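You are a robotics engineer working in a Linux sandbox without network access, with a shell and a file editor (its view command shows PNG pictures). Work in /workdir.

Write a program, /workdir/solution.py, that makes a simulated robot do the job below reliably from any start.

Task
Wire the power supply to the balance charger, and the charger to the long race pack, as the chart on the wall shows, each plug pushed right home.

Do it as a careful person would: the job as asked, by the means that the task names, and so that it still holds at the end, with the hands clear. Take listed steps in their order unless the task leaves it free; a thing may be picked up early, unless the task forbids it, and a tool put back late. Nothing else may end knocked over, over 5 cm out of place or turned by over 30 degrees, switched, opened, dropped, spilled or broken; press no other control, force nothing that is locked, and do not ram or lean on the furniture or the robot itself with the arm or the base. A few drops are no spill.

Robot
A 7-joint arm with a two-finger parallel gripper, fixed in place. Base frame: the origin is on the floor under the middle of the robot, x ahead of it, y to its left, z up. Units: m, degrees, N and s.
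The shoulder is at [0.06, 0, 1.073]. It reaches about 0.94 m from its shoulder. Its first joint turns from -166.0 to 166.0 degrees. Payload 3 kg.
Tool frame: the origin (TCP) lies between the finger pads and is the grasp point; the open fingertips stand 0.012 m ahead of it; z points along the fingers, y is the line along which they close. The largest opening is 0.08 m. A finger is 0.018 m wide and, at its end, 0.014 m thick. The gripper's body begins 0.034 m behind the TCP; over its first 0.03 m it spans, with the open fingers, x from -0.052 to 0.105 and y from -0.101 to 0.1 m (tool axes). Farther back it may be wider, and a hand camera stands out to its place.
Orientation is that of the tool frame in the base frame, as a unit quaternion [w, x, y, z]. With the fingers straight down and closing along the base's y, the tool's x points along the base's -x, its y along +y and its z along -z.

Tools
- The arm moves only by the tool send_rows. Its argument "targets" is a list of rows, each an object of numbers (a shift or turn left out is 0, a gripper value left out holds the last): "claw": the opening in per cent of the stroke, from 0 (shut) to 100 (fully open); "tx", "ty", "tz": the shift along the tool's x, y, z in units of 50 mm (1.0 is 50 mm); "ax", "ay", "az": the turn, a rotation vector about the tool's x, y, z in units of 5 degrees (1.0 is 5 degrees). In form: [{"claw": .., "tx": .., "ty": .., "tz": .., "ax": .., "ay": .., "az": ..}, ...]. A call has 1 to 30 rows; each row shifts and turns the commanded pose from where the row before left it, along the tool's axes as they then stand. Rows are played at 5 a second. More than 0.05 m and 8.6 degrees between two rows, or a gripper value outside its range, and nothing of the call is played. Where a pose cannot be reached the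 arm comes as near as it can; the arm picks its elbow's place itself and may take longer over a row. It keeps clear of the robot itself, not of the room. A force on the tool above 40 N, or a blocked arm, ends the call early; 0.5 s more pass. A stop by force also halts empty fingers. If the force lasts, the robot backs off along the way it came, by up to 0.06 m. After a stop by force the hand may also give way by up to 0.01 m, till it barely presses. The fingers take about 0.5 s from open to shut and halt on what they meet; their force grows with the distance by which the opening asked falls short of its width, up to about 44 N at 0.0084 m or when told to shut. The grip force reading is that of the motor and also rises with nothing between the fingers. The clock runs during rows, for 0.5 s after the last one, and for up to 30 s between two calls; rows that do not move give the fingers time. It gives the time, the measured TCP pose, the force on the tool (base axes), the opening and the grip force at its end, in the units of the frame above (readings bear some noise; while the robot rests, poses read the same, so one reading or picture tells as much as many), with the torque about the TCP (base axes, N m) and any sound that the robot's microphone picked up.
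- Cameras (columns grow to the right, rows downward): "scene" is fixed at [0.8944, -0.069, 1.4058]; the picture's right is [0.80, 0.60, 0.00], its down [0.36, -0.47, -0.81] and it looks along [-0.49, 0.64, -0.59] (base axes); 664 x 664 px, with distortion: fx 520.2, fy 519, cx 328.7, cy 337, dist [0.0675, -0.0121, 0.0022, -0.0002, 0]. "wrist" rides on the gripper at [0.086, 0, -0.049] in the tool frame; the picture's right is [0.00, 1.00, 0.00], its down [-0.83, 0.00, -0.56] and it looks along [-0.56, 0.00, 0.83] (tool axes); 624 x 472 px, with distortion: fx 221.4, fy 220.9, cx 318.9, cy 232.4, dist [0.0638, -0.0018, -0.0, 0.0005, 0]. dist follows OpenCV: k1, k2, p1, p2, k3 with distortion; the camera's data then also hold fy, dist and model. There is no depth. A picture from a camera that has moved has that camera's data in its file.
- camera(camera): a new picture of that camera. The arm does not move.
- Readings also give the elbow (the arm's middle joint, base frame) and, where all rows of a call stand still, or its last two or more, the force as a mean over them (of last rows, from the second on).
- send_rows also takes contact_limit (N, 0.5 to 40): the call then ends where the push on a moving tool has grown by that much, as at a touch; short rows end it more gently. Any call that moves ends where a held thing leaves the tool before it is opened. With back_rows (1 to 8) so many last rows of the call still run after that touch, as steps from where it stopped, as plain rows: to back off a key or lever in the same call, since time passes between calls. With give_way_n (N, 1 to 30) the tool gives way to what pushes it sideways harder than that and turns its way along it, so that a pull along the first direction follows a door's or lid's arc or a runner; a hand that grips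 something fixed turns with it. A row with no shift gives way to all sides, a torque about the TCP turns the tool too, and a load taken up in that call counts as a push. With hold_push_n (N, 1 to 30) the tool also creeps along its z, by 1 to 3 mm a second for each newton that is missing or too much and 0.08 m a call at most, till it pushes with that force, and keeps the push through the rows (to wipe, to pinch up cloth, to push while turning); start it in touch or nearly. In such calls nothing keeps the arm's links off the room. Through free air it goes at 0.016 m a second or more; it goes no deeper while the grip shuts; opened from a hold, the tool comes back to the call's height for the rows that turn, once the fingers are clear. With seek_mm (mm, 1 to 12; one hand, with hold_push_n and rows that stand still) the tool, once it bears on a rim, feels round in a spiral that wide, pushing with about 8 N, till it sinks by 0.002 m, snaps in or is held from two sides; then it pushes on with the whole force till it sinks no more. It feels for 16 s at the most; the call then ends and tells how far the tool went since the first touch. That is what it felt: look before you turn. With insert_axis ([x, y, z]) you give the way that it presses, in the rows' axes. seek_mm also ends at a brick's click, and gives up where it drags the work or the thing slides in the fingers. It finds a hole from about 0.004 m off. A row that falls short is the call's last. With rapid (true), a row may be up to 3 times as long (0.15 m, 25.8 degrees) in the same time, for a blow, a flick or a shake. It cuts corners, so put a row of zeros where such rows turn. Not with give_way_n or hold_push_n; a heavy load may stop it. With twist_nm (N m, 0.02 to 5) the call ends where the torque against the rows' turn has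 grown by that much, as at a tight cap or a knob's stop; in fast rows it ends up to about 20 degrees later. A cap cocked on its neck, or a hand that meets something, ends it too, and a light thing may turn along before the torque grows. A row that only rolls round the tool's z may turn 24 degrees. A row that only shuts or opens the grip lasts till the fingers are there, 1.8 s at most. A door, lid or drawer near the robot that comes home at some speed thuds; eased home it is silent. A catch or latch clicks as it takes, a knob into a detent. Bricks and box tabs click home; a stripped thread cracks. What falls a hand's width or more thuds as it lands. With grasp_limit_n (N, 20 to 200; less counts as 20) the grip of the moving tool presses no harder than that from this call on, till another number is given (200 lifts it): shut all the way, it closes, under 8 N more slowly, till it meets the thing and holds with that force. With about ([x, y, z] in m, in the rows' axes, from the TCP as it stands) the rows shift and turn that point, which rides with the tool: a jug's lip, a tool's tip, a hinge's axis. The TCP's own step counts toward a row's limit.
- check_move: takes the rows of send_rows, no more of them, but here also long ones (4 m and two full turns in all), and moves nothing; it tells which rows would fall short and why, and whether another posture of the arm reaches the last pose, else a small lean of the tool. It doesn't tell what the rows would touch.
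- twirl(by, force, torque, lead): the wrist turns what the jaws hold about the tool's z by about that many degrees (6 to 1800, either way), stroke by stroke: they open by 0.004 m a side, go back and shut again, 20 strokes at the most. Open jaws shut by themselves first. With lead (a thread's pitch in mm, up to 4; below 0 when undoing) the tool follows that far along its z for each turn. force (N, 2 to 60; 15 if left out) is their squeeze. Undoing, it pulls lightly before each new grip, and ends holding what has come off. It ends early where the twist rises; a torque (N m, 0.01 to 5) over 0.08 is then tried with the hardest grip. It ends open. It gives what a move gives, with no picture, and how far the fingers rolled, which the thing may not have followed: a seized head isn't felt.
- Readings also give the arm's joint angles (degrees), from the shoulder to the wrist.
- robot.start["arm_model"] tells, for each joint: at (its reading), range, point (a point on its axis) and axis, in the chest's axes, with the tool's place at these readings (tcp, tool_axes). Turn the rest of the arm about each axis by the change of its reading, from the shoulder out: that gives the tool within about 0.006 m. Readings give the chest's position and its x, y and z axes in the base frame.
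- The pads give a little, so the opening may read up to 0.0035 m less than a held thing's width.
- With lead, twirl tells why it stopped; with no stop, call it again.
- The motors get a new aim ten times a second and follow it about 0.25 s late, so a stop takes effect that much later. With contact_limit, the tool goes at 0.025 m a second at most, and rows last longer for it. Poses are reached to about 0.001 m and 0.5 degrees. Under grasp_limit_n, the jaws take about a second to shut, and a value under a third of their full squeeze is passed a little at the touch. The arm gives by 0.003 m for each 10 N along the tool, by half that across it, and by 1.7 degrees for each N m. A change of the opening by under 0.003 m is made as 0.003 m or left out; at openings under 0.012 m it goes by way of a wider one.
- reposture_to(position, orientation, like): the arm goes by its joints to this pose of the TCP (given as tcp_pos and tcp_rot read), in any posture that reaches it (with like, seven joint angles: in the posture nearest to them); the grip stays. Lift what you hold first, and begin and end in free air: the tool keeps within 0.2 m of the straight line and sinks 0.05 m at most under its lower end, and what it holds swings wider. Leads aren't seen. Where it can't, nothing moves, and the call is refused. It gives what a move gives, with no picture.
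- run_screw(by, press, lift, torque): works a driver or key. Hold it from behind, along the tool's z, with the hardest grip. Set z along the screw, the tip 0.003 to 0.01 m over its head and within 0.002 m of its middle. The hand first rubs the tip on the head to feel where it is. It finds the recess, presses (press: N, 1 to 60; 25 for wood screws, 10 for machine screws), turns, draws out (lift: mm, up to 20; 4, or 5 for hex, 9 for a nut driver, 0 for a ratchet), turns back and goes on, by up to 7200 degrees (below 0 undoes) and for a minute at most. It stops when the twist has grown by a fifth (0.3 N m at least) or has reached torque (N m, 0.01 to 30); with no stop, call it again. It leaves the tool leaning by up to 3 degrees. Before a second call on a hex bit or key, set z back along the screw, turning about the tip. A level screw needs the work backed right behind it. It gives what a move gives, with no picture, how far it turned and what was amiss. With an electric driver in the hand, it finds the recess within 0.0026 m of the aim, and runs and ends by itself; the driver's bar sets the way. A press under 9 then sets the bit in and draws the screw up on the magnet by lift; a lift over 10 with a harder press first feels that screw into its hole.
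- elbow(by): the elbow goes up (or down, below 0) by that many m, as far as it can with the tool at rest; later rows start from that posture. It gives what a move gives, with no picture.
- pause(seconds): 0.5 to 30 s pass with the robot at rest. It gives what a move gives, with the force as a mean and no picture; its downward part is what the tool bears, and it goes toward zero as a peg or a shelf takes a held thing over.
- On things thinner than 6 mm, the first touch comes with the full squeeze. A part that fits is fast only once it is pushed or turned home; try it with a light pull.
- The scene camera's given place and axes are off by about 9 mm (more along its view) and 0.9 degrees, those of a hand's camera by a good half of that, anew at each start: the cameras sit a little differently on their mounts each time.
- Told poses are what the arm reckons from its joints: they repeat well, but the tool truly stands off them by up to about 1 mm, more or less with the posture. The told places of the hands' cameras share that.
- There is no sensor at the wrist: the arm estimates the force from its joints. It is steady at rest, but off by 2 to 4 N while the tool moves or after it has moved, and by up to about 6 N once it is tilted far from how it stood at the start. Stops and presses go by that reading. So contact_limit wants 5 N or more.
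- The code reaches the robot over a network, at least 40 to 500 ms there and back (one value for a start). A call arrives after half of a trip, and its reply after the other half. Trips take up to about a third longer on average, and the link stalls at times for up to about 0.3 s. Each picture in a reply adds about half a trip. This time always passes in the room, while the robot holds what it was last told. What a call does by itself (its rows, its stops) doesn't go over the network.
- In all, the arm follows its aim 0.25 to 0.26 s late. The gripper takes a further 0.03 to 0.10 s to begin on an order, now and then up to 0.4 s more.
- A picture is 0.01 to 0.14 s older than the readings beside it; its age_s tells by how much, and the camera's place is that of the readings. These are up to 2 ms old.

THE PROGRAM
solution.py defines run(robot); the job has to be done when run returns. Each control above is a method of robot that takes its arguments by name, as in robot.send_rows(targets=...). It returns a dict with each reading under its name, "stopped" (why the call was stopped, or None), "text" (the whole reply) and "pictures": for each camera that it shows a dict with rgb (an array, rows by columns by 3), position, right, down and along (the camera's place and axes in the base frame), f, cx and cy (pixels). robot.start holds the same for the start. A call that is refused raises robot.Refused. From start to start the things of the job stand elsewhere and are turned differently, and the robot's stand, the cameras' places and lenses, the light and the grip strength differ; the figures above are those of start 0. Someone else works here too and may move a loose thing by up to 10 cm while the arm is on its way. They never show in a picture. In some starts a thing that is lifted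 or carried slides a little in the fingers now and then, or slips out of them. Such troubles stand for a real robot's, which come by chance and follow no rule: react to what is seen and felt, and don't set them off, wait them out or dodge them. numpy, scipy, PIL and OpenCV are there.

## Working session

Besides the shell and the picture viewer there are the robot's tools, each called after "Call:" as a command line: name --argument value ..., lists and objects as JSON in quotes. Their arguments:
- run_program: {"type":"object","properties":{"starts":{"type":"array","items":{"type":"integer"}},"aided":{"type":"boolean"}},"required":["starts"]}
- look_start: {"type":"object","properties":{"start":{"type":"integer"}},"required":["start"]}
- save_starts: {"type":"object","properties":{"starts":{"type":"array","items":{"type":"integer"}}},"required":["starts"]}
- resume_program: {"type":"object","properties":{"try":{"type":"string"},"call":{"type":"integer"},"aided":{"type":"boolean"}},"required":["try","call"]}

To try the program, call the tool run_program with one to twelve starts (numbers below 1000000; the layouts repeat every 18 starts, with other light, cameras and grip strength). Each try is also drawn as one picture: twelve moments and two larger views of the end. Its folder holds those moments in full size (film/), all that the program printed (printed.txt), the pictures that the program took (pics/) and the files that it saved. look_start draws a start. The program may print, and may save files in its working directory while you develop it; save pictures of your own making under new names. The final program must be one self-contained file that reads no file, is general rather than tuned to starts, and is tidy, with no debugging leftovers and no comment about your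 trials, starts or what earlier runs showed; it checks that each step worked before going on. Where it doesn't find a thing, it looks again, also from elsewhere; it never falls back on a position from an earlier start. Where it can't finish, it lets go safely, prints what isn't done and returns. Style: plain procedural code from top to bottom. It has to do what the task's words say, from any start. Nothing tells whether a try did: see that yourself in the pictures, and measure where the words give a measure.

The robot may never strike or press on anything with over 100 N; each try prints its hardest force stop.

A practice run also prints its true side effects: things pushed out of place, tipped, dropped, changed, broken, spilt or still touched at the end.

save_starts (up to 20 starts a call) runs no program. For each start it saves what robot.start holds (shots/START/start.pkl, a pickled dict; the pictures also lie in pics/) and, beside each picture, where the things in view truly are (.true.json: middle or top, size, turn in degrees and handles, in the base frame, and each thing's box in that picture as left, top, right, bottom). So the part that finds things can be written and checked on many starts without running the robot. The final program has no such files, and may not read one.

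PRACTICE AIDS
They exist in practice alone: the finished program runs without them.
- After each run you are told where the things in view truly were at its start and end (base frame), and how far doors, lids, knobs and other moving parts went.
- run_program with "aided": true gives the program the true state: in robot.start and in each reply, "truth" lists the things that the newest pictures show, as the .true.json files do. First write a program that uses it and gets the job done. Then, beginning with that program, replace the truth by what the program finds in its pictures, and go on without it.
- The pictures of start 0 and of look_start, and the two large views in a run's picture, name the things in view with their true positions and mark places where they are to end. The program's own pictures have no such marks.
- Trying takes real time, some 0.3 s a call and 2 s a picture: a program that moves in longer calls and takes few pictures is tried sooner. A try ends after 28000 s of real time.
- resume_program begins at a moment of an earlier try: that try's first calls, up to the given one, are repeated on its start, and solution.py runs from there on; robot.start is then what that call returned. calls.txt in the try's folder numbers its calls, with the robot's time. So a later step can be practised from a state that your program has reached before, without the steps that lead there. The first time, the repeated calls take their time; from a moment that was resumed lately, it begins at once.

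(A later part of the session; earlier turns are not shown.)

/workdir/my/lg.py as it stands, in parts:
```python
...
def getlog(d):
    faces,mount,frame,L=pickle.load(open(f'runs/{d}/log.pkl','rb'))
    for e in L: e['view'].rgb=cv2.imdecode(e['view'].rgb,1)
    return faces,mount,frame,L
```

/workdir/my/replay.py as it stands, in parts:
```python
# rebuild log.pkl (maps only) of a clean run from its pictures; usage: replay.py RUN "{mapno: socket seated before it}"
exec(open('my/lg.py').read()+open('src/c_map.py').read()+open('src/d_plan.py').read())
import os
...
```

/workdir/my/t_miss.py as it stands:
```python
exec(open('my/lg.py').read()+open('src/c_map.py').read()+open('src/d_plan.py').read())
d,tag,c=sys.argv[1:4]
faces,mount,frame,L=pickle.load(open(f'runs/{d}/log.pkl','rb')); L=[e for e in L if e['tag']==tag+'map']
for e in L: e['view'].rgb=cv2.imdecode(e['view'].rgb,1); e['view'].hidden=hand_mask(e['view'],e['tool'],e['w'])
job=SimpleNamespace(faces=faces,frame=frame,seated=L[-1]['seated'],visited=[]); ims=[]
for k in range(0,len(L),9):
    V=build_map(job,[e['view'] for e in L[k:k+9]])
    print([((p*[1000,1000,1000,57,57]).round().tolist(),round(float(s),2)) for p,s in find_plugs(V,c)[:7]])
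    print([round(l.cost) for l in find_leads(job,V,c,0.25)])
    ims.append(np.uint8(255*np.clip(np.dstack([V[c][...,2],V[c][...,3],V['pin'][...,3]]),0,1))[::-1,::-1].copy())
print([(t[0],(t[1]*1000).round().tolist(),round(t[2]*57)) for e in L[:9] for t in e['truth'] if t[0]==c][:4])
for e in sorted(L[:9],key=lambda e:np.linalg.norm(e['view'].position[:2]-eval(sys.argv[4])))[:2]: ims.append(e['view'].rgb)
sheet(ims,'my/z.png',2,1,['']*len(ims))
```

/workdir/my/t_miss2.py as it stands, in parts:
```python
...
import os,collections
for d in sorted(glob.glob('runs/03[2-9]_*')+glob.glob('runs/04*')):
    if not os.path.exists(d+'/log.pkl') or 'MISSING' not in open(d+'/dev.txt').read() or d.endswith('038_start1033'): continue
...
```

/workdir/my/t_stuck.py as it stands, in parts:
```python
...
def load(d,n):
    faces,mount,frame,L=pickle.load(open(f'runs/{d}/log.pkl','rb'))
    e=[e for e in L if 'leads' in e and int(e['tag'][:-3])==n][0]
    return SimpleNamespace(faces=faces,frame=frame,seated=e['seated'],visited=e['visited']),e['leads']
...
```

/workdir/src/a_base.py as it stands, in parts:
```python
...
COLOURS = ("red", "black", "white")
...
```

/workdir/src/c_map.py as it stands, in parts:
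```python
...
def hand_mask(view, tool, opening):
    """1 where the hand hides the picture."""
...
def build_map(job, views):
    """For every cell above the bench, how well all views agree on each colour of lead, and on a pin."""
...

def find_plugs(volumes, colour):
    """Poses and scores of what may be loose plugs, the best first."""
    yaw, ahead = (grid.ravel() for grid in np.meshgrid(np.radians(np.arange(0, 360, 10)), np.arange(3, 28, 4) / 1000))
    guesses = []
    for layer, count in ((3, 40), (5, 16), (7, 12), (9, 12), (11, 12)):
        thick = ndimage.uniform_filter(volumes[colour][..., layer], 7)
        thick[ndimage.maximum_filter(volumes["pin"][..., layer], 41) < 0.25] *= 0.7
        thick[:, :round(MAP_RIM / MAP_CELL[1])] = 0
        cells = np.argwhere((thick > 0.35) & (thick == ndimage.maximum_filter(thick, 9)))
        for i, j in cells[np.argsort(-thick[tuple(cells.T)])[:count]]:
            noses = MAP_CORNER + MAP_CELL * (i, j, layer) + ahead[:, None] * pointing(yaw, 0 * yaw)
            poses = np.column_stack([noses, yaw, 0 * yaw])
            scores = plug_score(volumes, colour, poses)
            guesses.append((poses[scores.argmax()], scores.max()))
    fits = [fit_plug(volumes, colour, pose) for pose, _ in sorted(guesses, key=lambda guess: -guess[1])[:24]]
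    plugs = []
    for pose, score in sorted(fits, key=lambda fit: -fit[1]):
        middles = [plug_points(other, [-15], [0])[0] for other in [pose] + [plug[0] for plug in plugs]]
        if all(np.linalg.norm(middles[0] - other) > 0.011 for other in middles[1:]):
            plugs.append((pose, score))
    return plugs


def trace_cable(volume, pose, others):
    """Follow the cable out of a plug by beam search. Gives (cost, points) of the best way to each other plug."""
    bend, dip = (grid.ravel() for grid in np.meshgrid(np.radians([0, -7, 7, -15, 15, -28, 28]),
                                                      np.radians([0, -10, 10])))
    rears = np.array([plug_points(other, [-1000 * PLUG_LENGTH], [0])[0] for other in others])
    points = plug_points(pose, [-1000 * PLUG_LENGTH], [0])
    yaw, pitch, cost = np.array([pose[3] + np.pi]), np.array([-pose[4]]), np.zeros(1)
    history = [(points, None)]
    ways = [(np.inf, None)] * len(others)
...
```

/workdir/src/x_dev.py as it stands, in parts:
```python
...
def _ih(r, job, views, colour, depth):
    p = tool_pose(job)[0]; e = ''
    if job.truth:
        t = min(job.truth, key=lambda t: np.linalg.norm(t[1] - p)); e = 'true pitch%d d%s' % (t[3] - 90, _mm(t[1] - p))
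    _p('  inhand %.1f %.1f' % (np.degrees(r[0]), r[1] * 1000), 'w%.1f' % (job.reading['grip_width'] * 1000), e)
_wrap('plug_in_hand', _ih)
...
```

Call:
run_program --starts '[358,359,369,387,405,372,375,364,373,365]'

```text
start 358: the program ran to its end; ended at 1103 s after 493 calls; force stops 0; side effects: none; picture: runs/041_start358/film.png
truly, at the start (base frame, m): red charging lead middle [0.064, 0.621, 0.752]; red lead plug middle [0.155, 0.69, 0.755], turned -75.0 degrees; red lead plug middle [0.177, 0.609, 0.755], turned -75.0 degrees; black charging lead middle [0.301, 0.573, 0.753]; black lead plug middle [0.3, 0.687, 0.755], turned -21.0 degrees; black lead plug middle [0.378, 0.657, 0.755], turned -21.0 degrees; red charging lead middle [0.327, 0.468, 0.753]; red lead plug middle [0.392, 0.561, 0.755], turned -57.0 degrees; red lead plug middle [0.438, 0.491, 0.755], turned -56.0 degrees; white charging lead middle [0.322, 0.359, 0.753]; white lead plug middle [0.371, 0.459, 0.756], turned -50.0 degrees; white lead plug middle [0.428, 0.392, 0.755], turned -50.0 degrees; black charging lead middle [0.371, 0.261, 0.75]; black lead plug middle [0.469, 0.318, 0.755], turned -81.0 degrees; black lead plug middle [0.482, 0.235, 0.755], turned -81.0 degrees
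truly, at the end (base frame, m): red charging lead middle [0.288, 0.61, 0.772]; red lead plug middle [0.303, 0.734, 0.792], turned -45.0 degrees; red lead plug middle [0.411, 0.626, 0.792], turned -45.0 degrees; black charging lead middle [0.314, 0.582, 0.774]; black lead plug middle [0.331, 0.706, 0.792], turned -46.0 degrees; black lead plug middle [0.438, 0.599, 0.792], turned -45.0 degrees; red charging lead middle [0.487, 0.418, 0.774]; red lead plug middle [0.486, 0.551, 0.792], turned -45.0 degrees; red lead plug middle [0.621, 0.416, 0.792], turned -45.0 degrees; white charging lead middle [0.528, 0.371, 0.772]; white lead plug middle [0.538, 0.495, 0.792], turned -45.0 degrees; white lead plug middle [0.65, 0.382, 0.792], turned -45.0 degrees; black charging lead middle [0.542, 0.381, 0.775]; black lead plug middle [0.513, 0.524, 0.792], turned -45.0 degrees; black lead plug middle [0.685, 0.352, 0.792], turned -45.0 degrees
All five leads are plugged in as the chart shows.

start 359: the program ran to its end; ended at 1656 s after 655 calls; force stops 0; side effects: none; picture: runs/041_start359/film.png
truly, at the start (base frame, m): red charging lead middle [0.041, 0.658, 0.753]; red lead plug middle [0.095, 0.758, 0.755], turned -50.0 degrees; red lead plug middle [0.149, 0.694, 0.755], turned -50.0 degrees; black charging lead middle [0.203, 0.506, 0.753]; black lead plug middle [0.266, 0.602, 0.755], turned -56.0 degrees; black lead plug middle [0.313, 0.532, 0.755], turned -54.0 degrees; red charging lead middle [0.24, 0.453, 0.754]; red lead plug middle [0.277, 0.561, 0.755], turned -41.0 degrees; red lead plug middle [0.34, 0.505, 0.755], turned -41.0 degrees; white charging lead middle [0.376, 0.392, 0.753]; white lead plug middle [0.435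, 0.486, 0.755], turned -53.0 degrees; white lead plug middle [0.485, 0.418, 0.755], turned -55.0 degrees; black charging lead middle [0.427, 0.305, 0.753]; black lead plug middle [0.528, 0.358, 0.755], turned -85.0 degrees; black lead plug middle [0.536, 0.274, 0.755], turned -84.0 degrees; teal club t-shirt middle [0.711, 0.084, 0.798], its own corners (two of the hem, then the upper outer ends) [[0.783, 0.024, 0.757], [0.69, 0.078, 0.756], [0.859, 0.119, 0.766], [0.718, -0.007, 0.755]], the middle of its top edge [0.656, 0.186, 0.758], 12% lying open
truly, at the end (base frame, m): red charging lead middle [0.181, 0.646, 0.772]; red lead plug middle [0.197, 0.77, 0.792], turned -45.0 degrees; red lead plug middle [0.305, 0.661, 0.792], turned -45.0 degrees; black charging lead middle [0.21, 0.617, 0.773]; black lead plug middle [0.225, 0.741, 0.792], turned -45.0 degrees; black lead plug middle [0.332, 0.635, 0.792], turned -45.0 degrees; red charging lead middle [0.381, 0.453, 0.775]; red lead plug middle [0.38, 0.587, 0.792], turned -45.0 degrees; red lead plug middle [0.515, 0.451, 0.792], turned -45.0 degrees; white charging lead middle [0.422, 0.407, 0.771]; white lead plug middle [0.432, 0.531, 0.792], turned -45.0 degrees; white lead plug middle [0.545, 0.417, 0.792], turned -45.0 degrees; black charging lead middle [0.435, 0.416, 0.781]; black lead plug middle [0.407, 0.56, 0.792], turned -45.0 degrees; black lead plug middle [0.579, 0.388, 0.792], turned -45.0 degrees
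All five leads are plugged in as the chart shows.

start 369: the program ran to its end; ended at 1485 s after 675 calls; force stops 1, the hardest at 42 N; side effects: none; picture: runs/041_start369/film.png
truly, at the start (base frame, m): red charging lead middle [0.112, 0.545, 0.753]; red lead plug middle [0.142, 0.655, 0.755], turned -37.0 degrees; red lead plug middle [0.209, 0.604, 0.755], turned -37.0 degrees; black charging lead middle [0.241, 0.451, 0.753]; black lead plug middle [0.255, 0.564, 0.755], turned -29.0 degrees; black lead plug middle [0.329, 0.524, 0.755], turned -29.0 degrees; red charging lead middle [0.441, 0.3, 0.753]; red lead plug middle [0.479, 0.406, 0.755], turned -39.0 degrees; red lead plug middle [0.544, 0.353, 0.755], turned -39.0 degrees; white charging lead middle [0.465, 0.29, 0.753]; white lead plug middle [0.515, 0.389, 0.755], turned -49.0 degrees; white lead plug middle [0.57, 0.326, 0.755], turned -49.0 degrees; black charging lead middle [0.402, 0.182, 0.752]; black lead plug middle [0.485, 0.261, 0.755], turned -68.0 degrees; black lead plug middle [0.516, 0.182, 0.755], turned -68.0 degrees
truly, at the end (base frame, m): red charging lead middle [0.287, 0.54, 0.773]; red lead plug middle [0.303, 0.664, 0.792], turned -45.0 degrees; red lead plug middle [0.411, 0.555, 0.792], turned -45.0 degrees; black charging lead middle [0.315, 0.513, 0.772]; black lead plug middle [0.331, 0.635, 0.792], turned -45.0 degrees; black lead plug middle [0.438, 0.529, 0.792], turned -45.0 degrees; red charging lead middle [0.487, 0.349, 0.771]; red lead plug middle [0.486, 0.48, 0.792], turned -45.0 degrees; red lead plug middle [0.621, 0.345, 0.792], turned -45.0 degrees; white charging lead middle [0.527, 0.302, 0.772]; white lead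 plug middle [0.538, 0.425, 0.792], turned -45.0 degrees; white lead plug middle [0.651, 0.311, 0.792], turned -45.0 degrees; black charging lead middle [0.541, 0.311, 0.777]; black lead plug middle [0.513, 0.454, 0.792], turned -45.0 degrees; black lead plug middle [0.685, 0.282, 0.792], turned -45.0 degrees
All five leads are plugged in as the chart shows.

start 387: the program ran to its end; ended at 1522 s after 639 calls; force stops 1, the hardest at 40 N; side effects: none; picture: runs/041_start387/film.png
truly, at the start (base frame, m): red charging lead middle [0.112, 0.545, 0.753]; red lead plug middle [0.142, 0.655, 0.755], turned -37.0 degrees; red lead plug middle [0.209, 0.604, 0.755], turned -37.0 degrees; black charging lead middle [0.241, 0.451, 0.753]; black lead plug middle [0.255, 0.564, 0.755], turned -29.0 degrees; black lead plug middle [0.329, 0.524, 0.755], turned -29.0 degrees; red charging lead middle [0.441, 0.3, 0.753]; red lead plug middle [0.479, 0.406, 0.755], turned -39.0 degrees; red lead plug middle [0.544, 0.353, 0.755], turned -39.0 degrees; white charging lead middle [0.465, 0.29, 0.753]; white lead plug middle [0.515, 0.389, 0.755], turned -49.0 degrees; white lead plug middle [0.57, 0.326, 0.755], turned -49.0 degrees; black charging lead middle [0.402, 0.182, 0.752]; black lead plug middle [0.485, 0.261, 0.755], turned -68.0 degrees; black lead plug middle [0.516, 0.182, 0.755], turned -68.0 degrees
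truly, at the end (base frame, m): red charging lead middle [0.287, 0.539, 0.774]; red lead plug middle [0.303, 0.664, 0.792], turned -45.0 degrees; red lead plug middle [0.411, 0.555, 0.792], turned -45.0 degrees; black charging lead middle [0.315, 0.513, 0.771]; black lead plug middle [0.331, 0.635, 0.792], turned -45.0 degrees; black lead plug middle [0.438, 0.529, 0.792], turned -45.0 degrees; red charging lead middle [0.486, 0.35, 0.773]; red lead plug middle [0.486, 0.48, 0.792], turned -45.0 degrees; red lead plug middle [0.621, 0.345, 0.792], turned -45.0 degrees; white charging lead middle [0.525, 0.303, 0.771]; white lead plug middle [0.538, 0.424, 0.792], turned -45.0 degrees; white lead plug middle [0.651, 0.311, 0.792], turned -45.0 degrees; black charging lead middle [0.54, 0.31, 0.78]; black lead plug middle [0.513, 0.454, 0.792], turned -45.0 degrees; black lead plug middle [0.685, 0.282, 0.792], turned -45.0 degrees
All five leads are plugged in as the chart shows.

start 405: the program ran to its end; ended at 1340 s after 618 calls; force stops 1, the hardest at 40 N; side effects: none; picture: runs/041_start405/film.png
truly, at the start (base frame, m): red charging lead middle [0.112, 0.545, 0.753]; red lead plug middle [0.142, 0.655, 0.755], turned -37.0 degrees; red lead plug middle [0.209, 0.604, 0.755], turned -37.0 degrees; black charging lead middle [0.241, 0.451, 0.753]; black lead plug middle [0.255, 0.564, 0.755], turned -29.0 degrees; black lead plug middle [0.329, 0.524, 0.755], turned -29.0 degrees; red charging lead middle [0.441, 0.3, 0.753]; red lead plug middle [0.479, 0.406, 0.755], turned -39.0 degrees; red lead plug middle [0.544, 0.353, 0.755], turned -39.0 degrees; white charging lead middle [0.465, 0.29, 0.753]; white lead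 plug middle [0.515, 0.389, 0.755], turned -49.0 degrees; white lead plug middle [0.57, 0.326, 0.755], turned -49.0 degrees; black charging lead middle [0.402, 0.182, 0.752]; black lead plug middle [0.485, 0.261, 0.755], turned -68.0 degrees; black lead plug middle [0.516, 0.182, 0.755], turned -68.0 degrees
truly, at the end (base frame, m): red charging lead middle [0.286, 0.54, 0.774]; red lead plug middle [0.303, 0.663, 0.792], turned -44.0 degrees; red lead plug middle [0.411, 0.555, 0.792], turned -45.0 degrees; black charging lead middle [0.314, 0.513, 0.771]; black lead plug middle [0.331, 0.635, 0.792], turned -45.0 degrees; black lead plug middle [0.438, 0.529, 0.792], turned -45.0 degrees; red charging lead middle [0.487, 0.35, 0.771]; red lead plug middle [0.486, 0.48, 0.792], turned -45.0 degrees; red lead plug middle [0.621, 0.345, 0.792], turned -45.0 degrees; white charging lead middle [0.529, 0.3, 0.771]; white lead plug middle [0.538, 0.424, 0.792], turned -45.0 degrees; white lead plug middle [0.651, 0.311, 0.792], turned -45.0 degrees; black charging lead middle [0.542, 0.311, 0.776]; black lead plug middle [0.513, 0.454, 0.792], turned -45.0 degrees; black lead plug middle [0.685, 0.282, 0.792], turned -45.0 degrees
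All five leads are plugged in as the chart shows.

start 372: the program ran to its end; ended at 1155 s after 493 calls; force stops 0; side effects: none; picture: runs/041_start372/film.png
truly, at the start (base frame, m): red charging lead middle [-0.008, 0.654, 0.753]; red lead plug middle [0.074, 0.732, 0.755], turned -68.0 degrees; red lead plug middle [0.106, 0.654, 0.755], turned -68.0 degrees; black charging lead middle [0.21, 0.534, 0.753]; black lead plug middle [0.216, 0.647, 0.755], turned -25.0 degrees; black lead plug middle [0.292, 0.612, 0.755], turned -25.0 degrees; red charging lead middle [0.275, 0.414, 0.753]; red lead plug middle [0.312, 0.522, 0.755], turned -41.0 degrees; red lead plug middle [0.376, 0.467, 0.755], turned -41.0 degrees; white charging lead middle [0.413, 0.289, 0.752]; white lead plug middle [0.431, 0.39, 0.755], turned -23.0 degrees; white lead plug middle [0.508, 0.357, 0.755], turned -23.0 degrees; black charging lead middle [0.434, 0.192, 0.752]; black lead plug middle [0.48, 0.296, 0.755], turned -45.0 degrees; black lead plug middle [0.539, 0.237, 0.755], turned -45.0 degrees
truly, at the end (base frame, m): red charging lead middle [0.216, 0.61, 0.773]; red lead plug middle [0.232, 0.734, 0.792], turned -45.0 degrees; red lead plug middle [0.34, 0.626, 0.792], turned -45.0 degrees; black charging lead middle [0.245, 0.582, 0.772]; black lead plug middle [0.261, 0.706, 0.792], turned -45.0 degrees; black lead plug middle [0.367, 0.599, 0.792], turned -45.0 degrees; red charging lead middle [0.416, 0.417, 0.774]; red lead plug middle [0.415, 0.551, 0.792], turned -45.0 degrees; red lead plug middle [0.55, 0.416, 0.792], turned -45.0 degrees; white charging lead middle [0.45, 0.38, 0.772]; white lead plug middle [0.467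, 0.495, 0.792], turned -45.0 degrees; white lead plug middle [0.58, 0.382, 0.792], turned -45.0 degrees; black charging lead middle [0.47, 0.38, 0.781]; black lead plug middle [0.442, 0.524, 0.792], turned -44.0 degrees; black lead plug middle [0.614, 0.352, 0.792], turned -45.0 degrees
All five leads are plugged in as the chart shows.

start 375: the program ran to its end; ended at 1222 s after 549 calls; force stops 1, the hardest at 40 N; side effects: none; picture: runs/041_start375/film.png
truly, at the start (base frame, m): red charging lead middle [-0.09, 0.624, 0.752]; red lead plug middle [-0.008, 0.703, 0.755], turned -68.0 degrees; red lead plug middle [0.024, 0.625, 0.755], turned -68.0 degrees; black charging lead middle [0.096, 0.611, 0.753]; black lead plug middle [0.191, 0.673, 0.755], turned -79.0 degrees; black lead plug middle [0.208, 0.59, 0.755], turned -79.0 degrees; red charging lead middle [0.243, 0.439, 0.753]; red lead plug middle [0.276, 0.548, 0.755], turned -39.0 degrees; red lead plug middle [0.342, 0.496, 0.755], turned -39.0 degrees; white charging lead middle [0.348, 0.309, 0.753]; white lead plug middle [0.375, 0.417, 0.755], turned -36.0 degrees; white lead plug middle [0.442, 0.367, 0.755], turned -36.0 degrees; black charging lead middle [0.303, 0.216, 0.752]; black lead plug middle [0.347, 0.32, 0.756], turned -45.0 degrees; black lead plug middle [0.408, 0.262, 0.755], turned -45.0 degrees
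truly, at the end (base frame, m): red charging lead middle [0.146, 0.61, 0.773]; red lead plug middle [0.162, 0.734, 0.792], turned -45.0 degrees; red lead plug middle [0.27, 0.626, 0.792], turned -45.0 degrees; black charging lead middle [0.174, 0.583, 0.772]; black lead plug middle [0.19, 0.706, 0.792], turned -45.0 degrees; black lead plug middle [0.297, 0.599, 0.792], turned -45.0 degrees; red charging lead middle [0.345, 0.418, 0.774]; red lead plug middle [0.345, 0.551, 0.792], turned -45.0 degrees; red lead plug middle [0.48, 0.416, 0.792], turned -45.0 degrees; white charging lead middle [0.386, 0.372, 0.771]; white lead plug middle [0.396, 0.495, 0.792], turned -45.0 degrees; white lead plug middle [0.509, 0.382, 0.792], turned -45.0 degrees; black charging lead middle [0.4, 0.38, 0.781]; black lead plug middle [0.372, 0.524, 0.792], turned -45.0 degrees; black lead plug middle [0.543, 0.353, 0.792], turned -45.0 degrees
All five leads are plugged in as the chart shows.

start 364: the program ran to its end; ended at 1138 s after 523 calls; force stops 1, the hardest at 40 N; side effects: none; picture: runs/041_start364/film.png
truly, at the start (base frame, m): red charging lead middle [0.416, 0.511, 0.753]; red lead plug middle [0.516, 0.566, 0.755], turned -83.0 degrees; red lead plug middle [0.526, 0.482, 0.755], turned -83.0 degrees; black charging lead middle [0.438, 0.408, 0.753]; black lead plug middle [0.55, 0.388, 0.755], turned -122.0 degrees; black lead plug middle [0.506, 0.316, 0.755], turned -122.0 degrees; red charging lead middle [0.388, 0.17, 0.753]; red lead plug middle [0.484, 0.232, 0.755], turned -79.0 degrees; red lead plug middle [0.5, 0.149, 0.755], turned -79.0 degrees; white charging lead middle [0.379, 0.066, 0.753]; white lead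 plug middle [0.474, 0.112, 0.755], turned -90.0 degrees; white lead plug middle [0.489, 0.028, 0.755], turned -87.0 degrees; black charging lead middle [0.37, 0.044, 0.753]; black lead plug middle [0.483, 0.062, 0.755], turned -102.0 degrees; black lead plug middle [0.463, -0.02, 0.755], turned -103.0 degrees
truly, at the end (base frame, m): red charging lead middle [0.484, 0.379, 0.774]; red lead plug middle [0.583, 0.455, 0.792], turned -90.0 degrees; red lead plug middle [0.583, 0.302, 0.792], turned -90.0 degrees; black charging lead middle [0.485, 0.341, 0.771]; black lead plug middle [0.583, 0.415, 0.792], turned -90.0 degrees; black lead plug middle [0.583, 0.264, 0.792], turned -90.0 degrees; red charging lead middle [0.49, 0.099, 0.775]; red lead plug middle [0.583, 0.196, 0.792], turned -90.0 degrees; red lead plug middle [0.583, 0.005, 0.792], turned -90.0 degrees; white charging lead middle [0.486, 0.04, 0.772]; white lead plug middle [0.58, 0.12, 0.792], turned -90.0 degrees; white lead plug middle [0.58, -0.04, 0.792], turned -90.0 degrees; black charging lead middle [0.503, 0.037, 0.776]; black lead plug middle [0.583, 0.158, 0.792], turned -90.0 degrees; black lead plug middle [0.584, -0.085, 0.792], turned -90.0 degrees
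All five leads are plugged in as the chart shows.

start 373: the program ran to its end; ended at 1460 s after 602 calls; force stops 3, the hardest at 40 N; side effects: none; picture: runs/041_start373/film.png
truly, at the start (base frame, m): red charging lead middle [-0.032, 0.522, 0.751]; red lead plug middle [0.026, 0.62, 0.755], turned -52.0 degrees; red lead plug middle [0.077, 0.554, 0.755], turned -52.0 degrees; black charging lead middle [0.135, 0.51, 0.753]; black lead plug middle [0.181, 0.609, 0.755], turned -46.0 degrees; black lead plug middle [0.239, 0.562, 0.755], turned -45.0 degrees; red charging lead middle [0.156, 0.504, 0.753]; red lead plug middle [0.223, 0.6, 0.755], turned -57.0 degrees; red lead plug middle [0.264, 0.526, 0.755], turned -52.0 degrees; white charging lead middle [0.29, 0.352, 0.753]; white lead plug middle [0.302, 0.462, 0.755], turned -29.0 degrees; white lead plug middle [0.376, 0.422, 0.755], turned -29.0 degrees; black charging lead middle [0.299, 0.259, 0.753]; black lead plug middle [0.39, 0.328, 0.755], turned -73.0 degrees; black lead plug middle [0.411, 0.247, 0.755], turned -75.0 degrees; teal club t-shirt middle [0.711, 0.014, 0.798], its own corners (two of the hem, then the upper outer ends) [[0.783, -0.047, 0.757], [0.69, 0.008, 0.756], [0.859, 0.048, 0.766], [0.718, -0.078, 0.755]], the middle of its top edge [0.656, 0.115, 0.758], 12% lying open
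truly, at the end (base frame, m): red charging lead middle [0.181, 0.575, 0.772]; red lead plug middle [0.197, 0.699, 0.792], turned -45.0 degrees; red lead plug middle [0.305, 0.591, 0.792], turned -45.0 degrees; black charging lead middle [0.211, 0.546, 0.772]; black lead plug middle [0.225, 0.671, 0.792], turned -45.0 degrees; black lead plug middle [0.332, 0.564, 0.792], turned -45.0 degrees; red charging lead middle [0.382, 0.383, 0.772]; red lead plug middle [0.38, 0.516, 0.792], turned -45.0 degrees; red lead plug middle [0.515, 0.381, 0.792], turned -45.0 degrees; white charging lead middle [0.422, 0.335, 0.772]; white lead plug middle [0.431, 0.459, 0.792], turned -45.0 degrees; white lead plug middle [0.545, 0.347, 0.792], turned -46.0 degrees; black charging lead middle [0.436, 0.346, 0.776]; black lead plug middle [0.407, 0.489, 0.792], turned -45.0 degrees; black lead plug middle [0.579, 0.317, 0.792], turned -45.0 degrees
All five leads are plugged in as the chart shows.

start 365: the program ran to its end; ended at 1254 s after 538 calls; force stops 0; side effects: none; picture: runs/041_start365/film.png
truly, at the start (base frame, m): red charging lead middle [0.047, 0.565, 0.752]; red lead plug middle [0.102, 0.665, 0.755], turned -51.0 degrees; red lead plug middle [0.155, 0.6, 0.755], turned -51.0 degrees; black charging lead middle [0.156, 0.478, 0.752]; black lead plug middle [0.236, 0.559, 0.755], turned -66.0 degrees; black lead plug middle [0.27, 0.482, 0.755], turned -66.0 degrees; red charging lead middle [0.307, 0.386, 0.753]; red lead plug middle [0.38, 0.474, 0.755], turned -62.0 degrees; red lead plug middle [0.42, 0.4, 0.755], turned -62.0 degrees; white charging lead middle [0.425, 0.278, 0.755]; white lead plug middle [0.483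, 0.361, 0.755], turned -48.0 degrees; white lead plug middle [0.539, 0.298, 0.755], turned -48.0 degrees; black charging lead middle [0.415, 0.169, 0.752]; black lead plug middle [0.41, 0.283, 0.755], turned -19.0 degrees; black lead plug middle [0.49, 0.255, 0.755], turned -19.0 degrees
truly, at the end (base frame, m): red charging lead middle [0.251, 0.575, 0.774]; red lead plug middle [0.268, 0.699, 0.792], turned -45.0 degrees; red lead plug middle [0.376, 0.591, 0.792], turned -45.0 degrees; black charging lead middle [0.28, 0.548, 0.772]; black lead plug middle [0.296, 0.671, 0.792], turned -45.0 degrees; black lead plug middle [0.403, 0.564, 0.792], turned -45.0 degrees; red charging lead middle [0.452, 0.383, 0.774]; red lead plug middle [0.451, 0.516, 0.792], turned -45.0 degrees; red lead plug middle [0.586, 0.381, 0.792], turned -45.0 degrees; white charging lead middle [0.487, 0.346, 0.772]; white lead plug middle [0.502, 0.46, 0.792], turned -44.0 degrees; white lead plug middle [0.615, 0.347, 0.792], turned -45.0 degrees; black charging lead middle [0.505, 0.345, 0.781]; black lead plug middle [0.478, 0.489, 0.792], turned -45.0 degrees; black lead plug middle [0.649, 0.317, 0.792], turned -45.0 degrees
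All five leads are plugged in as the chart shows.
```

```bash
cd /workdir && cp -r src my/src_041; for d in runs/041_*; do echo ${d:14} $(grep '^END' $d/dev.txt | cut -d' ' -f3-); done; grep -B2 -A3 'force on the tool passe' runs/041_start369/dev.txt runs/041_start373/dev.txt | cut -c19-170 | head -40
```

```text
358 real2470 db1 db1 R0 R0 db1 dr2 B1 B1 B4 B4 W3 W3 R2 R2
359 real3614 dw3 db4 db4 dr2 R0 db1 R0 tr2 db1 dr2 db1 B1 B1 W3 W3 R2 R2 B4 B4 - FELT
364 real2577 B1 B1 dr2 dr0 R0 R0 dw3 UNTWIST dw3 B4 B4 W3 W3 R2 dr2 UNTWIST R2
365 real2715 B1 B1 R0 R0 dw3 dw3 dr2 UNTWIST dw3 W3 - - - - LAY W3x W3 R2 R2 B4 B4
369 real3207 B1 B1 R0 R0 NOTAKE dr2 dr2 dw3 dw3 R2 dw3 dw3 dw3 R2 dw3 dw3 B4 - - - - - - - - LAY B4x B4 W3 W3
372 real2727 db1 dw3 dr2 B1 B1 R0 R0 db4 W3 W3 R2 R2 B4 B4
373 real3141 dr2 dr2 B1 dr2 db1 dr2 dr0 B1 R0 R0 dw3 B4 B4 R2 R2 dw3 W3 W3
375 real2901 tb1 dr2 B1 B1 R0 R0 dw3 dw3 W3 db4 db4 UNTWIST W3 R2 R2 B4 B4
387 real3194 B1 B1 R0 R0 NOTAKE dr2 NOTAKE dr2 dr2 dw3 - - LAY R2x R2 dw3 dw3 R2 tw3 dw3 W3 W3 B4 B4
405 real3026 B1 B1 R0 - R0 dr2 dw3 dw3 MISSINGb dr2 MISSINGb R2 db4 R2 dw3 B4 B4 W3 LAY W3x W3
dev.txt-    press False t1216 p-30,-388,53 tilt2.5 w9.9 F-28,4,5 j20,37 
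dev.txt-    press False t1218 p-30,-388,53 tilt0.8 w9.9 F-28,5,5 j19,40 
dev.txt:    stop t1221 p-33,-387,52 tilt1.3 w9.9 F-7,-0,2 j18,38 row 5: the force on the tool passe
dev.txt-    press False t1232 p-29,-388,50 tilt3.0 w9.9 F-1,-0,-1 j19,36 row 3: it sank and bears again, or
dev.txt-    press False t1234 p-28,-388,51 tilt0.9 w9.9 F-30,5,8 j18,40 
dev.txt-    press False t1235 p-27,-388,51 tilt-1.4 w9.9 F-28,4,7 j16,43 

dev.txt-MAP 4 t308 real123 r2:5 r0:8 b1:9<2 b4:9 w3:11<4 min0.60 
dev.txt-  order b1 r0 b4 w3 r2 ready False ['-71,23,6,-4,0 room19 leaves50 skew0']
dev.txt:    stop t350 p-233,53,14 tilt7.2 w12.0 F1,0,1 j-44,6 row 5: the force on the tool passe
dev.txt-  take True dz0.5 t352 p-233,53,14 tilt7.4 w2.4 F0,0,0 j-44,6 
dev.txt-  dr2 n3 at -233,53,14,24 to -254,-24,14,24 room8.2 gain0.9
dev.txt-MAP 5 t382 real114 r0:8 r2:6 b1:8<2 b4:9 w3:12<4 min0.60 

dev.txt-MAP 11 t843 real77 r0:8 r2:8 b1:11<0 b4:8 w3:12<4 min0.60 
dev.txt-  order b4 w3 r2 ready False ['-126,-249,6,332,0 room23 leaves37 skew0', '-168,-321,6,328,0 room34 leaves13 skew0']
dev.txt:    stop t886 p-168,-199,14 tilt5.3 w2.4 F-0,1,1 j5,1 row 1: the force on the tool passe
dev.txt-  take True dz0.7 t887 p-168,-199,14 tilt5.3 w2.4 F-0,0,1 j5,1 
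dev.txt-  dw3 n16 at -168,-198,14,47 to -246,-153,14,47 room6.1 gain0.7
dev.txt-MAP 12 t917 real73 r0:8 r2:8 b1:10<0 b4:11 w3:11 min0.60 

dev.txt-  take True dz-0.2 t1026 p-178,-311,14 tilt2.1 w11.6 F0,0,3 j-55,13 
dev.txt-  inhand 0.0 6.5 w11.2 
dev.txt:    press True t1047 p-13,-387,48 tilt4.1 w10.4 F-2,1,-0 j-39,32 row 3: the force on the tool passe
dev.txt-  B4 ('pack', '-')
dev.txt-MAP 14 t1071 real47 r0:8 r2:7 b1:10<0 b4:10 w3:11 min0.60 
dev.txt-  order r2 w3 ready True ['-166,-56,6,1,0 room15 leaves29 skew0', '-215,53,6,18,0 room35 leaves-29 skew0']
```

```bash
cd /workdir && sed -i "s#glob.glob('runs/03\[2-9\]_\*')+glob.glob('runs/04\*')#glob.glob(sys.argv[1])#" my/t_miss2.py && python3 my/t_miss2.py 'runs/041*' ; grep -A1 MISSING runs/041_start405/dev.txt | cut -c1-150; tail -8 runs/041_start359/dev.txt | cut -c1-150; python3 my/t_miss.py 041_start405 8 black "np.array([-0.2,-0.30])"
```

```text
041_start405 8map 0 black [([-190, -341, 6, 336, 0], 0.75), ([-141, -237, 5, 353, 5], 0.07), ([-5, -47, 6, 270, 0], 0.05)] [14]
041_start405 8map 0 white [([-67, -351, 6, 306, 0], 0.56), ([-52, -32, 6, 47, 0], 0.49), ([-346, -542, 26, 278, 0], 0.1), ([-116, -94, 6, 220, 0], 0.05)] [11]
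041_start405 8map 9 black [([-190, -341, 6, 336, 0], 0.84), ([-115, -240, 6, -4, 0], 0.46), ([-319, -506, 34, 31, 17], 0.16), ([12, -424, 6, 158, 0], 0.15)] [13, 16]
041_start405 9map 0 black [([-190, -341, 6, 336, 0], 0.73), ([-141, -237, 3, 352, 1], 0.07), ([-5, -50, 6, 271, 0], 0.04), ([-16, 131, 20, 111, 0], -0.04)] [14]
041_start405 9map 0 white [([-53, -32, 6, 48, 0], 0.54), ([-67, -351, 6, 306, 0], 0.52), ([-4, 90, 34, 288, 0], 0.03), ([-284, 363, 6, 87, 0], 0.02)] [9]
041_start405 9map 9 black [([-190, -341, 6, 336, 0], 0.84), ([-115, -240, 6, 354, 0], 0.45), ([-319, -506, 34, 31, 17], 0.16), ([12, -424, 6, 158, 0], 0.15)] [13, 14]
  MISSINGb
MAP 8 t605 real190 r0:8 r2:5 b1:13<0 b4:16<2 w3:12<4<1<2 min0.43 
--
  MISSINGb
MAP 9 t701 real164 r0:8 r2:4 b1:13<0 b4:14 w3:12<4<1<2 min0.42 
--
END 10 real3026 B1 B1 R0 - R0 dr2 dw3 dw3 MISSINGb dr2 MISSINGb R2 db4 R2 dw3 B4 B4 W3 LAY W3x W3
  take True dz-0.0 t1542 p-151,-375,14 tilt0.9 w11.0 F-2,1,2 j4,14 
  inhand 0.0 7.5 w11.0 
    press True t1561 p-17,-386,51 tilt6.7 w11.0 F-4,3,1 j-4,25 row 3: it sank and bears again, or
  B4 ('pack', '-')
    press False t1611 p-19,-386,51 tilt7.0 w11.0 F-27,5,7 j-10,25 
  FELT ('pack', '-') True
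MAP 20 t1640 real85 r0:9<1 r2:9<4 b1:12 b4:12 w3:12<4<2 min0.60 
END 10 real3614 dw3 db4 db4 dr2 R0 db1 R0 tr2 db1 dr2 db1 B1 B1 W3 W3 R2 R2 B4 B4 - FELT
[([-190.0, -341.0, 6.0, 336.0, 0.0], 0.75), ([-141.0, -237.0, 5.0, 353.0, 5.0], 0.07), ([-5.0, -47.0, 6.0, 270.0, -0.0], 0.05)]
[14]
[([-190.0, -341.0, 6.0, 336.0, 0.0], 0.84), ([-115.0, -240.0, 6.0, -4.0, 0.0], 0.46), ([-319.0, -506.0, 34.0, 31.0, 17.0], 0.16), ([12.0, -424.0, 6.0, 158.0, 0.0], 0.15), ([-0.0, 121.0, 34.0, 0.0, 0.0], 0.1), ([-5.0, 144.0, 6.0, 270.0, 0.0], 0.08), ([-5.0, 116.0, 6.0, 87.0, 0.0], 0.05)]
[13, 16]
[]
```

View /workdir/my/z.png

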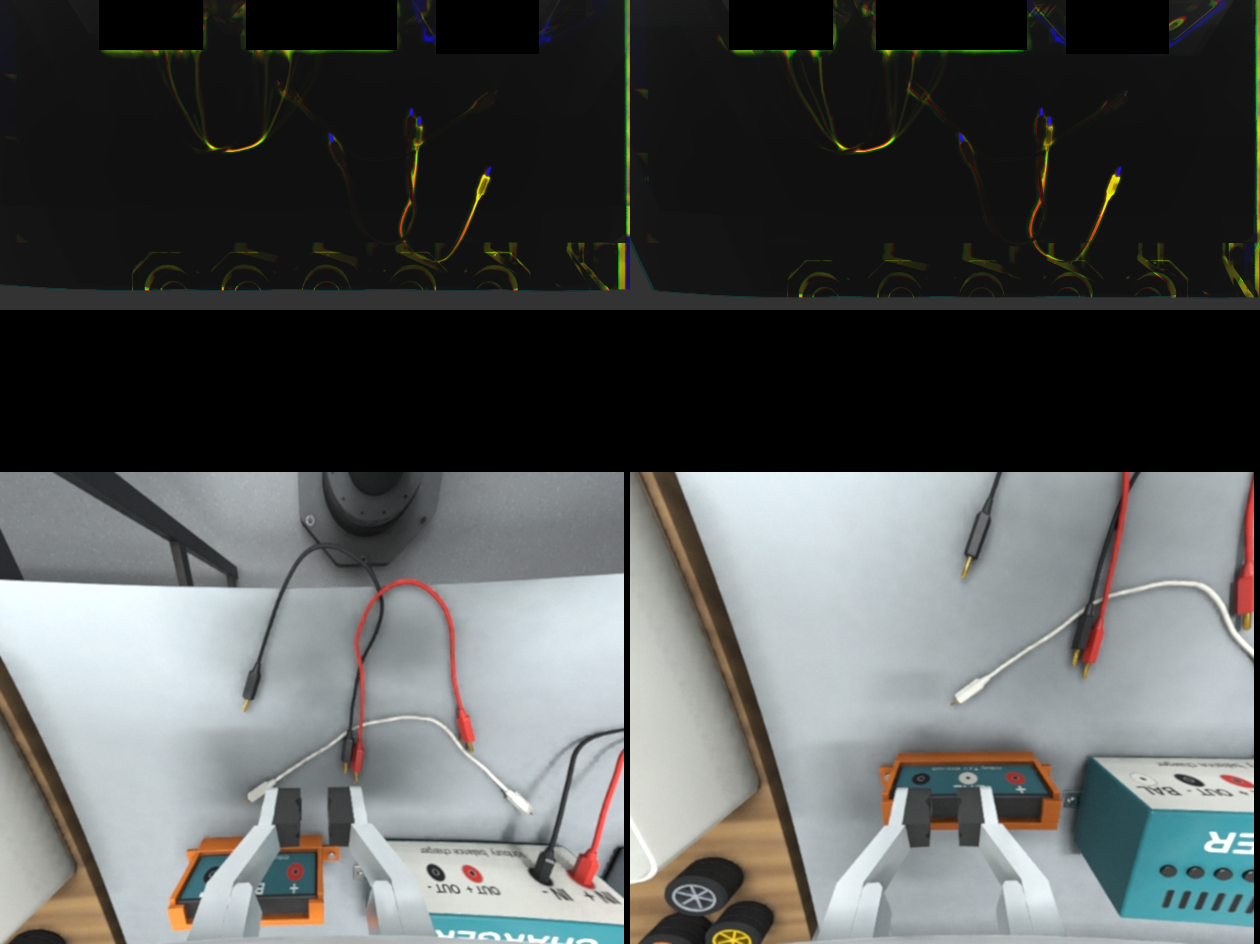

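```bash
cd /workdir && cat > my/t_seed.py <<'E'
exec(open('my/lg.py').read()+open('src/c_map.py').read()+open('src/d_plan.py').read())
import os,collections,random
src=open('src/c_map.py').read(); a=src.index('def find_plugs'); b=src.index('def trace_cable')
old=find_plugs; exec(src[a:b].replace('thick > 0.35','thick > 0.22')); new=find_plugs
random.seed(int(sys.argv[1])); jobs=[('runs/041_start405','8map'),('runs/041_start405','9map'),('runs/038_start302','8map'),('runs/039_start311','9map')] if sys.argv[1]=='0' else []
ds=sorted(glob.glob('runs/04[01]_*'))
jobs+=[(random.choice(ds),'%dmap'%random.randint(1,12)) for _ in range(26)]
for d,tag in jobs:
    faces,mount,frame,LL=pickle.load(open(d+'/log.pkl','rb'))
    L=[e for e in LL if e['tag']==tag][:9]
    for e in L: e['view'].rgb=cv2.imdecode(e['view'].rgb,1); e['view'].hidden=hand_mask(e['view'],e['tool'],e['w'])
    job=SimpleNamespace(faces=faces,frame=frame,seated=L[-1]['seated'],visited=[])
    V=build_map(job,[e['view'] for e in L]); out=[]; T=[0,0]
    for c in COLOURS:
        r=[]
        for k,f in enumerate((old,new)):
            t=time.time(); r.append([(tuple((p[:3]*1000).round().astype(int).tolist()),round(float(s),2)) for p,s in f(V,c) if s>0.2]); T[k]+=time.time()-t
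        if r[0]!=r[1]: out.append((c,[x for x in r[0] if x not in r[1]],[x for x in r[1] if x not in r[0]]))
    print(d[5:],tag,'%.1f %.1f'%tuple(T),out,flush=True)
E
(timeout 560 python3 my/t_seed.py 0 > my/o1.txt & timeout 560 python3 my/t_seed.py 1 > my/o2.txt; wait); cat my/o1.txt my/o2.txt | grep -v '\[\]$' | cut -c1-250; cat my/o1.txt my/o2.txt | wc -l; tail -3 my/o2.txt
```

```text
041_start405 8map 2.2 5.4 [('red', [], [((-2, 152, 41), 0.32)]), ('black', [], [((-115, -240, 6), 0.44)]), ('white', [], [((-113, -243, 6), 0.22)])]
041_start405 9map 1.9 5.7 [('red', [], [((-2, 152, 40), 0.32)]), ('black', [], [((-115, -240, 6), 0.45)]), ('white', [], [((-113, -243, 6), 0.23)])]
038_start302 8map 3.2 6.2 [('black', [((-161, -268, 6), 0.28)], [((-161, -268, 5), 0.28), ((-254, -348, 26), 0.22)]), ('white', [], [((-250, -369, 5), 0.39)])]
039_start311 9map 2.0 5.8 [('red', [], [((-1, 153, 41), 0.28)]), ('white', [], [((-160, -342, 12), 0.31)])]
040_start343 5map 2.0 4.5 [('red', [], [((-162, -67, 6), 0.2)]), ('black', [], [((-30, -397, 19), 0.25)])]
041_start369 8map 1.8 4.9 [('red', [], [((-2, 0, 41), 0.31), ((-2, 153, 41), 0.28)]), ('black', [((-1, -39, 40), 0.25)], []), ('white', [], [((-179, -346, 6), 0.29), ((-64, -193, 6), 0.21)])]
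041_start358 5map 2.8 5.7 [('white', [], [((-176, 73, 6), 0.28)])]
041_start365 6map 2.1 5.1 [('red', [], [((-2, 0, 41), 0.36), ((0, 154, 41), 0.33)]), ('black', [((-289, -530, 34), 0.21)], [((-53, -524, 34), 0.23), ((-290, -535, 26), 0.23)]), ('white', [((-163, -342, 9), 0.34)], [((-163, -342, 7), 0.34), ((-214, -3
041_start369 3map 2.2 5.9 [('black', [((-1, -38, 41), 0.27)], []), ('white', [], [((-142, -268, 6), 0.48)])]
040_start354 3map 2.7 4.2 [('red', [((-116, 255, 26), 0.3)], [((-116, 255, 26), 0.31)])]
040_start345 10map 1.2 3.5 [('red', [], [((-2, 1, 41), 0.36), ((-2, 154, 41), 0.28)]), ('white', [], [((-10, -332, 20), 0.24), ((-150, -309, 6), 0.21), ((-7, -318, 12), 0.21)])]
040_start353 9map 2.6 6.0 [('red', [], [((0, 155, 39), 0.22)]), ('white', [], [((-10, -333, 20), 0.21), ((-9, -346, 16), 0.21)])]
040_start344 11map 0.9 3.7 [('red', [], [((-2, 155, 40), 0.27)]), ('white', [], [((-10, -333, 20), 0.2)])]
040_start357 7map 1.2 3.6 [('red', [], [((-2, 0, 41), 0.31), ((-2, 154, 41), 0.28)])]
040_start355 10map 1.5 4.0 [('red', [], [((-1, 154, 41), 0.31)]), ('black', [], [((-297, -534, 33), 0.24)])]
041_start387 4map 1.1 3.6 [('black', [((-189, -340, 6), 0.74)], [((-189, -340, 5), 0.75)]), ('white', [], [((-142, -268, 6), 0.46)])]
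041_start372 8map 0.8 2.5 [('red', [], [((0, 1, 41), 0.31)])]
041_start364 9map 1.4 3.7 [('red', [], [((1, 156, 39), 0.23)]), ('black', [((1, 112, 40), 0.32)], [])]
040_start353 1map 3.0 5.8 [('black', [], [((-22, 151, 6), 0.21)]), ('white', [], [((-167, -267, 6), 0.22)])]
041_start372 1map 2.2 4.3 [('red', [((-116, 254, 30), 0.27)], [((-115, 255, 26), 0.28)])]
040_start344 12map 0.9 3.4 [('red', [], [((-2, 153, 41), 0.27)]), ('white', [], [((-9, -333, 20), 0.22)])]
041_start358 12map 0.9 2.8 [('white', [], [((-8, -318, 16), 0.23), ((-10, -332, 20), 0.23)])]
041_start405 11map 0.7 2.6 [('red', [], [((-1, -107, 41), 0.38), ((-1, 0, 40), 0.36), ((0, 153, 41), 0.33)])]
040_start342 10map 1.5 4.2 [('red', [], [((-2, 0, 41), 0.32)])]
040_start344 5map 1.8 3.6 [('black', [], [((-63, -392, 19), 0.31)])]
040_start345 8map 2.0 4.9 [('red', [], [((-2, 154, 41), 0.28)])]
041_start364 8map 2.4 5.0 [('red', [], [((1, 156, 39), 0.22)])]
041_start387 7map 2.2 4.5 [('red', [], [((-3, 1, 41), 0.31), ((-2, 154, 41), 0.27)]), ('black', [((-189, -341, 6), 0.74)], [((-189, -340, 5), 0.74)]), ('white', [], [((-142, -268, 6), 0.46)])]
040_start351 2map 1.3 3.2 [('white', [], [((-143, -267, 6), 0.46), ((-57, -191, 6), 0.21)])]
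041_start365 1map 1.4 3.7 [('red', [], [((-158, 247, 6), 0.23)]), ('black', [], [((-50, -525, 34), 0.23)]), ('white', [], [((-151, -309, 7), 0.34), ((-187, -234, 6), 0.25)])]
041_start375 1map 3.8 5.5 [('black', [], [((-160, 165, 5), 0.46), ((-168, 163, 3), 0.32), ((-33, -57, 6), 0.25)]), ('white', [], [((-17, 83, 6), 0.24)])]
041_start364 5map 2.5 4.5 [('black', [((1, 113, 40), 0.33)], [])]
040_start352 10map 1.5 3.3 [('red', [], [((-2, 1, 41), 0.33)]), ('white', [], [((-10, -332, 20), 0.22), ((-8, -346, 12), 0.2)])]
040_start345 6map 2.9 6.6 [('red', [], [((-1, 0, 41), 0.36), ((-163, 222, 6), 0.23)])]
040_start342 1map 2.3 5.0 [('red', [], [((-91, 220, 19), 0.37)]), ('white', [], [((-107, -342, 6), 0.36)])]
041_start372 1map 3.2 6.5 [('red', [((-116, 254, 30), 0.27)], [((-115, 255, 26), 0.28)])]
040_start351 7map 0.9 2.7 [('red', [], [((-2, 154, 41), 0.33)]), ('black', [((-190, -341, 6), 0.71)], [((-190, -340, 5), 0.72)]), ('white', [], [((-176, -348, 6), 0.36), ((-179, -341, 5), 0.35), ((-66, -195, 6), 0.21)])]
040_start352 8map 1.4 3.3 [('red', [], [((0, 1, 40), 0.32)]), ('white', [], [((-113, -125, 6), 0.32)])]
041_start365 9map 1.5 3.7 [('black', [], [((-54, -524, 34), 0.21)]), ('white', [], [((-212, -238, 6), 0.33)])]
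040_start352 6map 2.0 4.1 [('red', [], [((-3, 0, 41), 0.34)])]
040_start352 11map 1.2 3.4 [('red', [], [((-2, 1, 40), 0.32)]), ('white', [], [((-10, -332, 19), 0.21)])]
040_start352 8map 1.2 2.7 [('red', [], [((0, 1, 40), 0.32)]), ('white', [], [((-113, -125, 6), 0.32)])]
041_start359 9map 2.2 3.9 [('black', [], [((-183, -91, 5), 0.44), ((-87, -413, 19), 0.29)])]
041_start387 2map 2.7 4.5 [('black', [], [((-51, -527, 34), 0.21)]), ('white', [], [((-142, -268, 6), 0.45)])]
56
040_start354 1map 1.5 2.6 []
041_start359 9map 2.2 3.9 [('black', [], [((-183, -91, 5), 0.44), ((-87, -413, 19), 0.29)])]
041_start387 2map 2.7 4.5 [('black', [], [((-51, -527, 34), 0.21)]), ('white', [], [((-142, -268, 6), 0.45)])]
```

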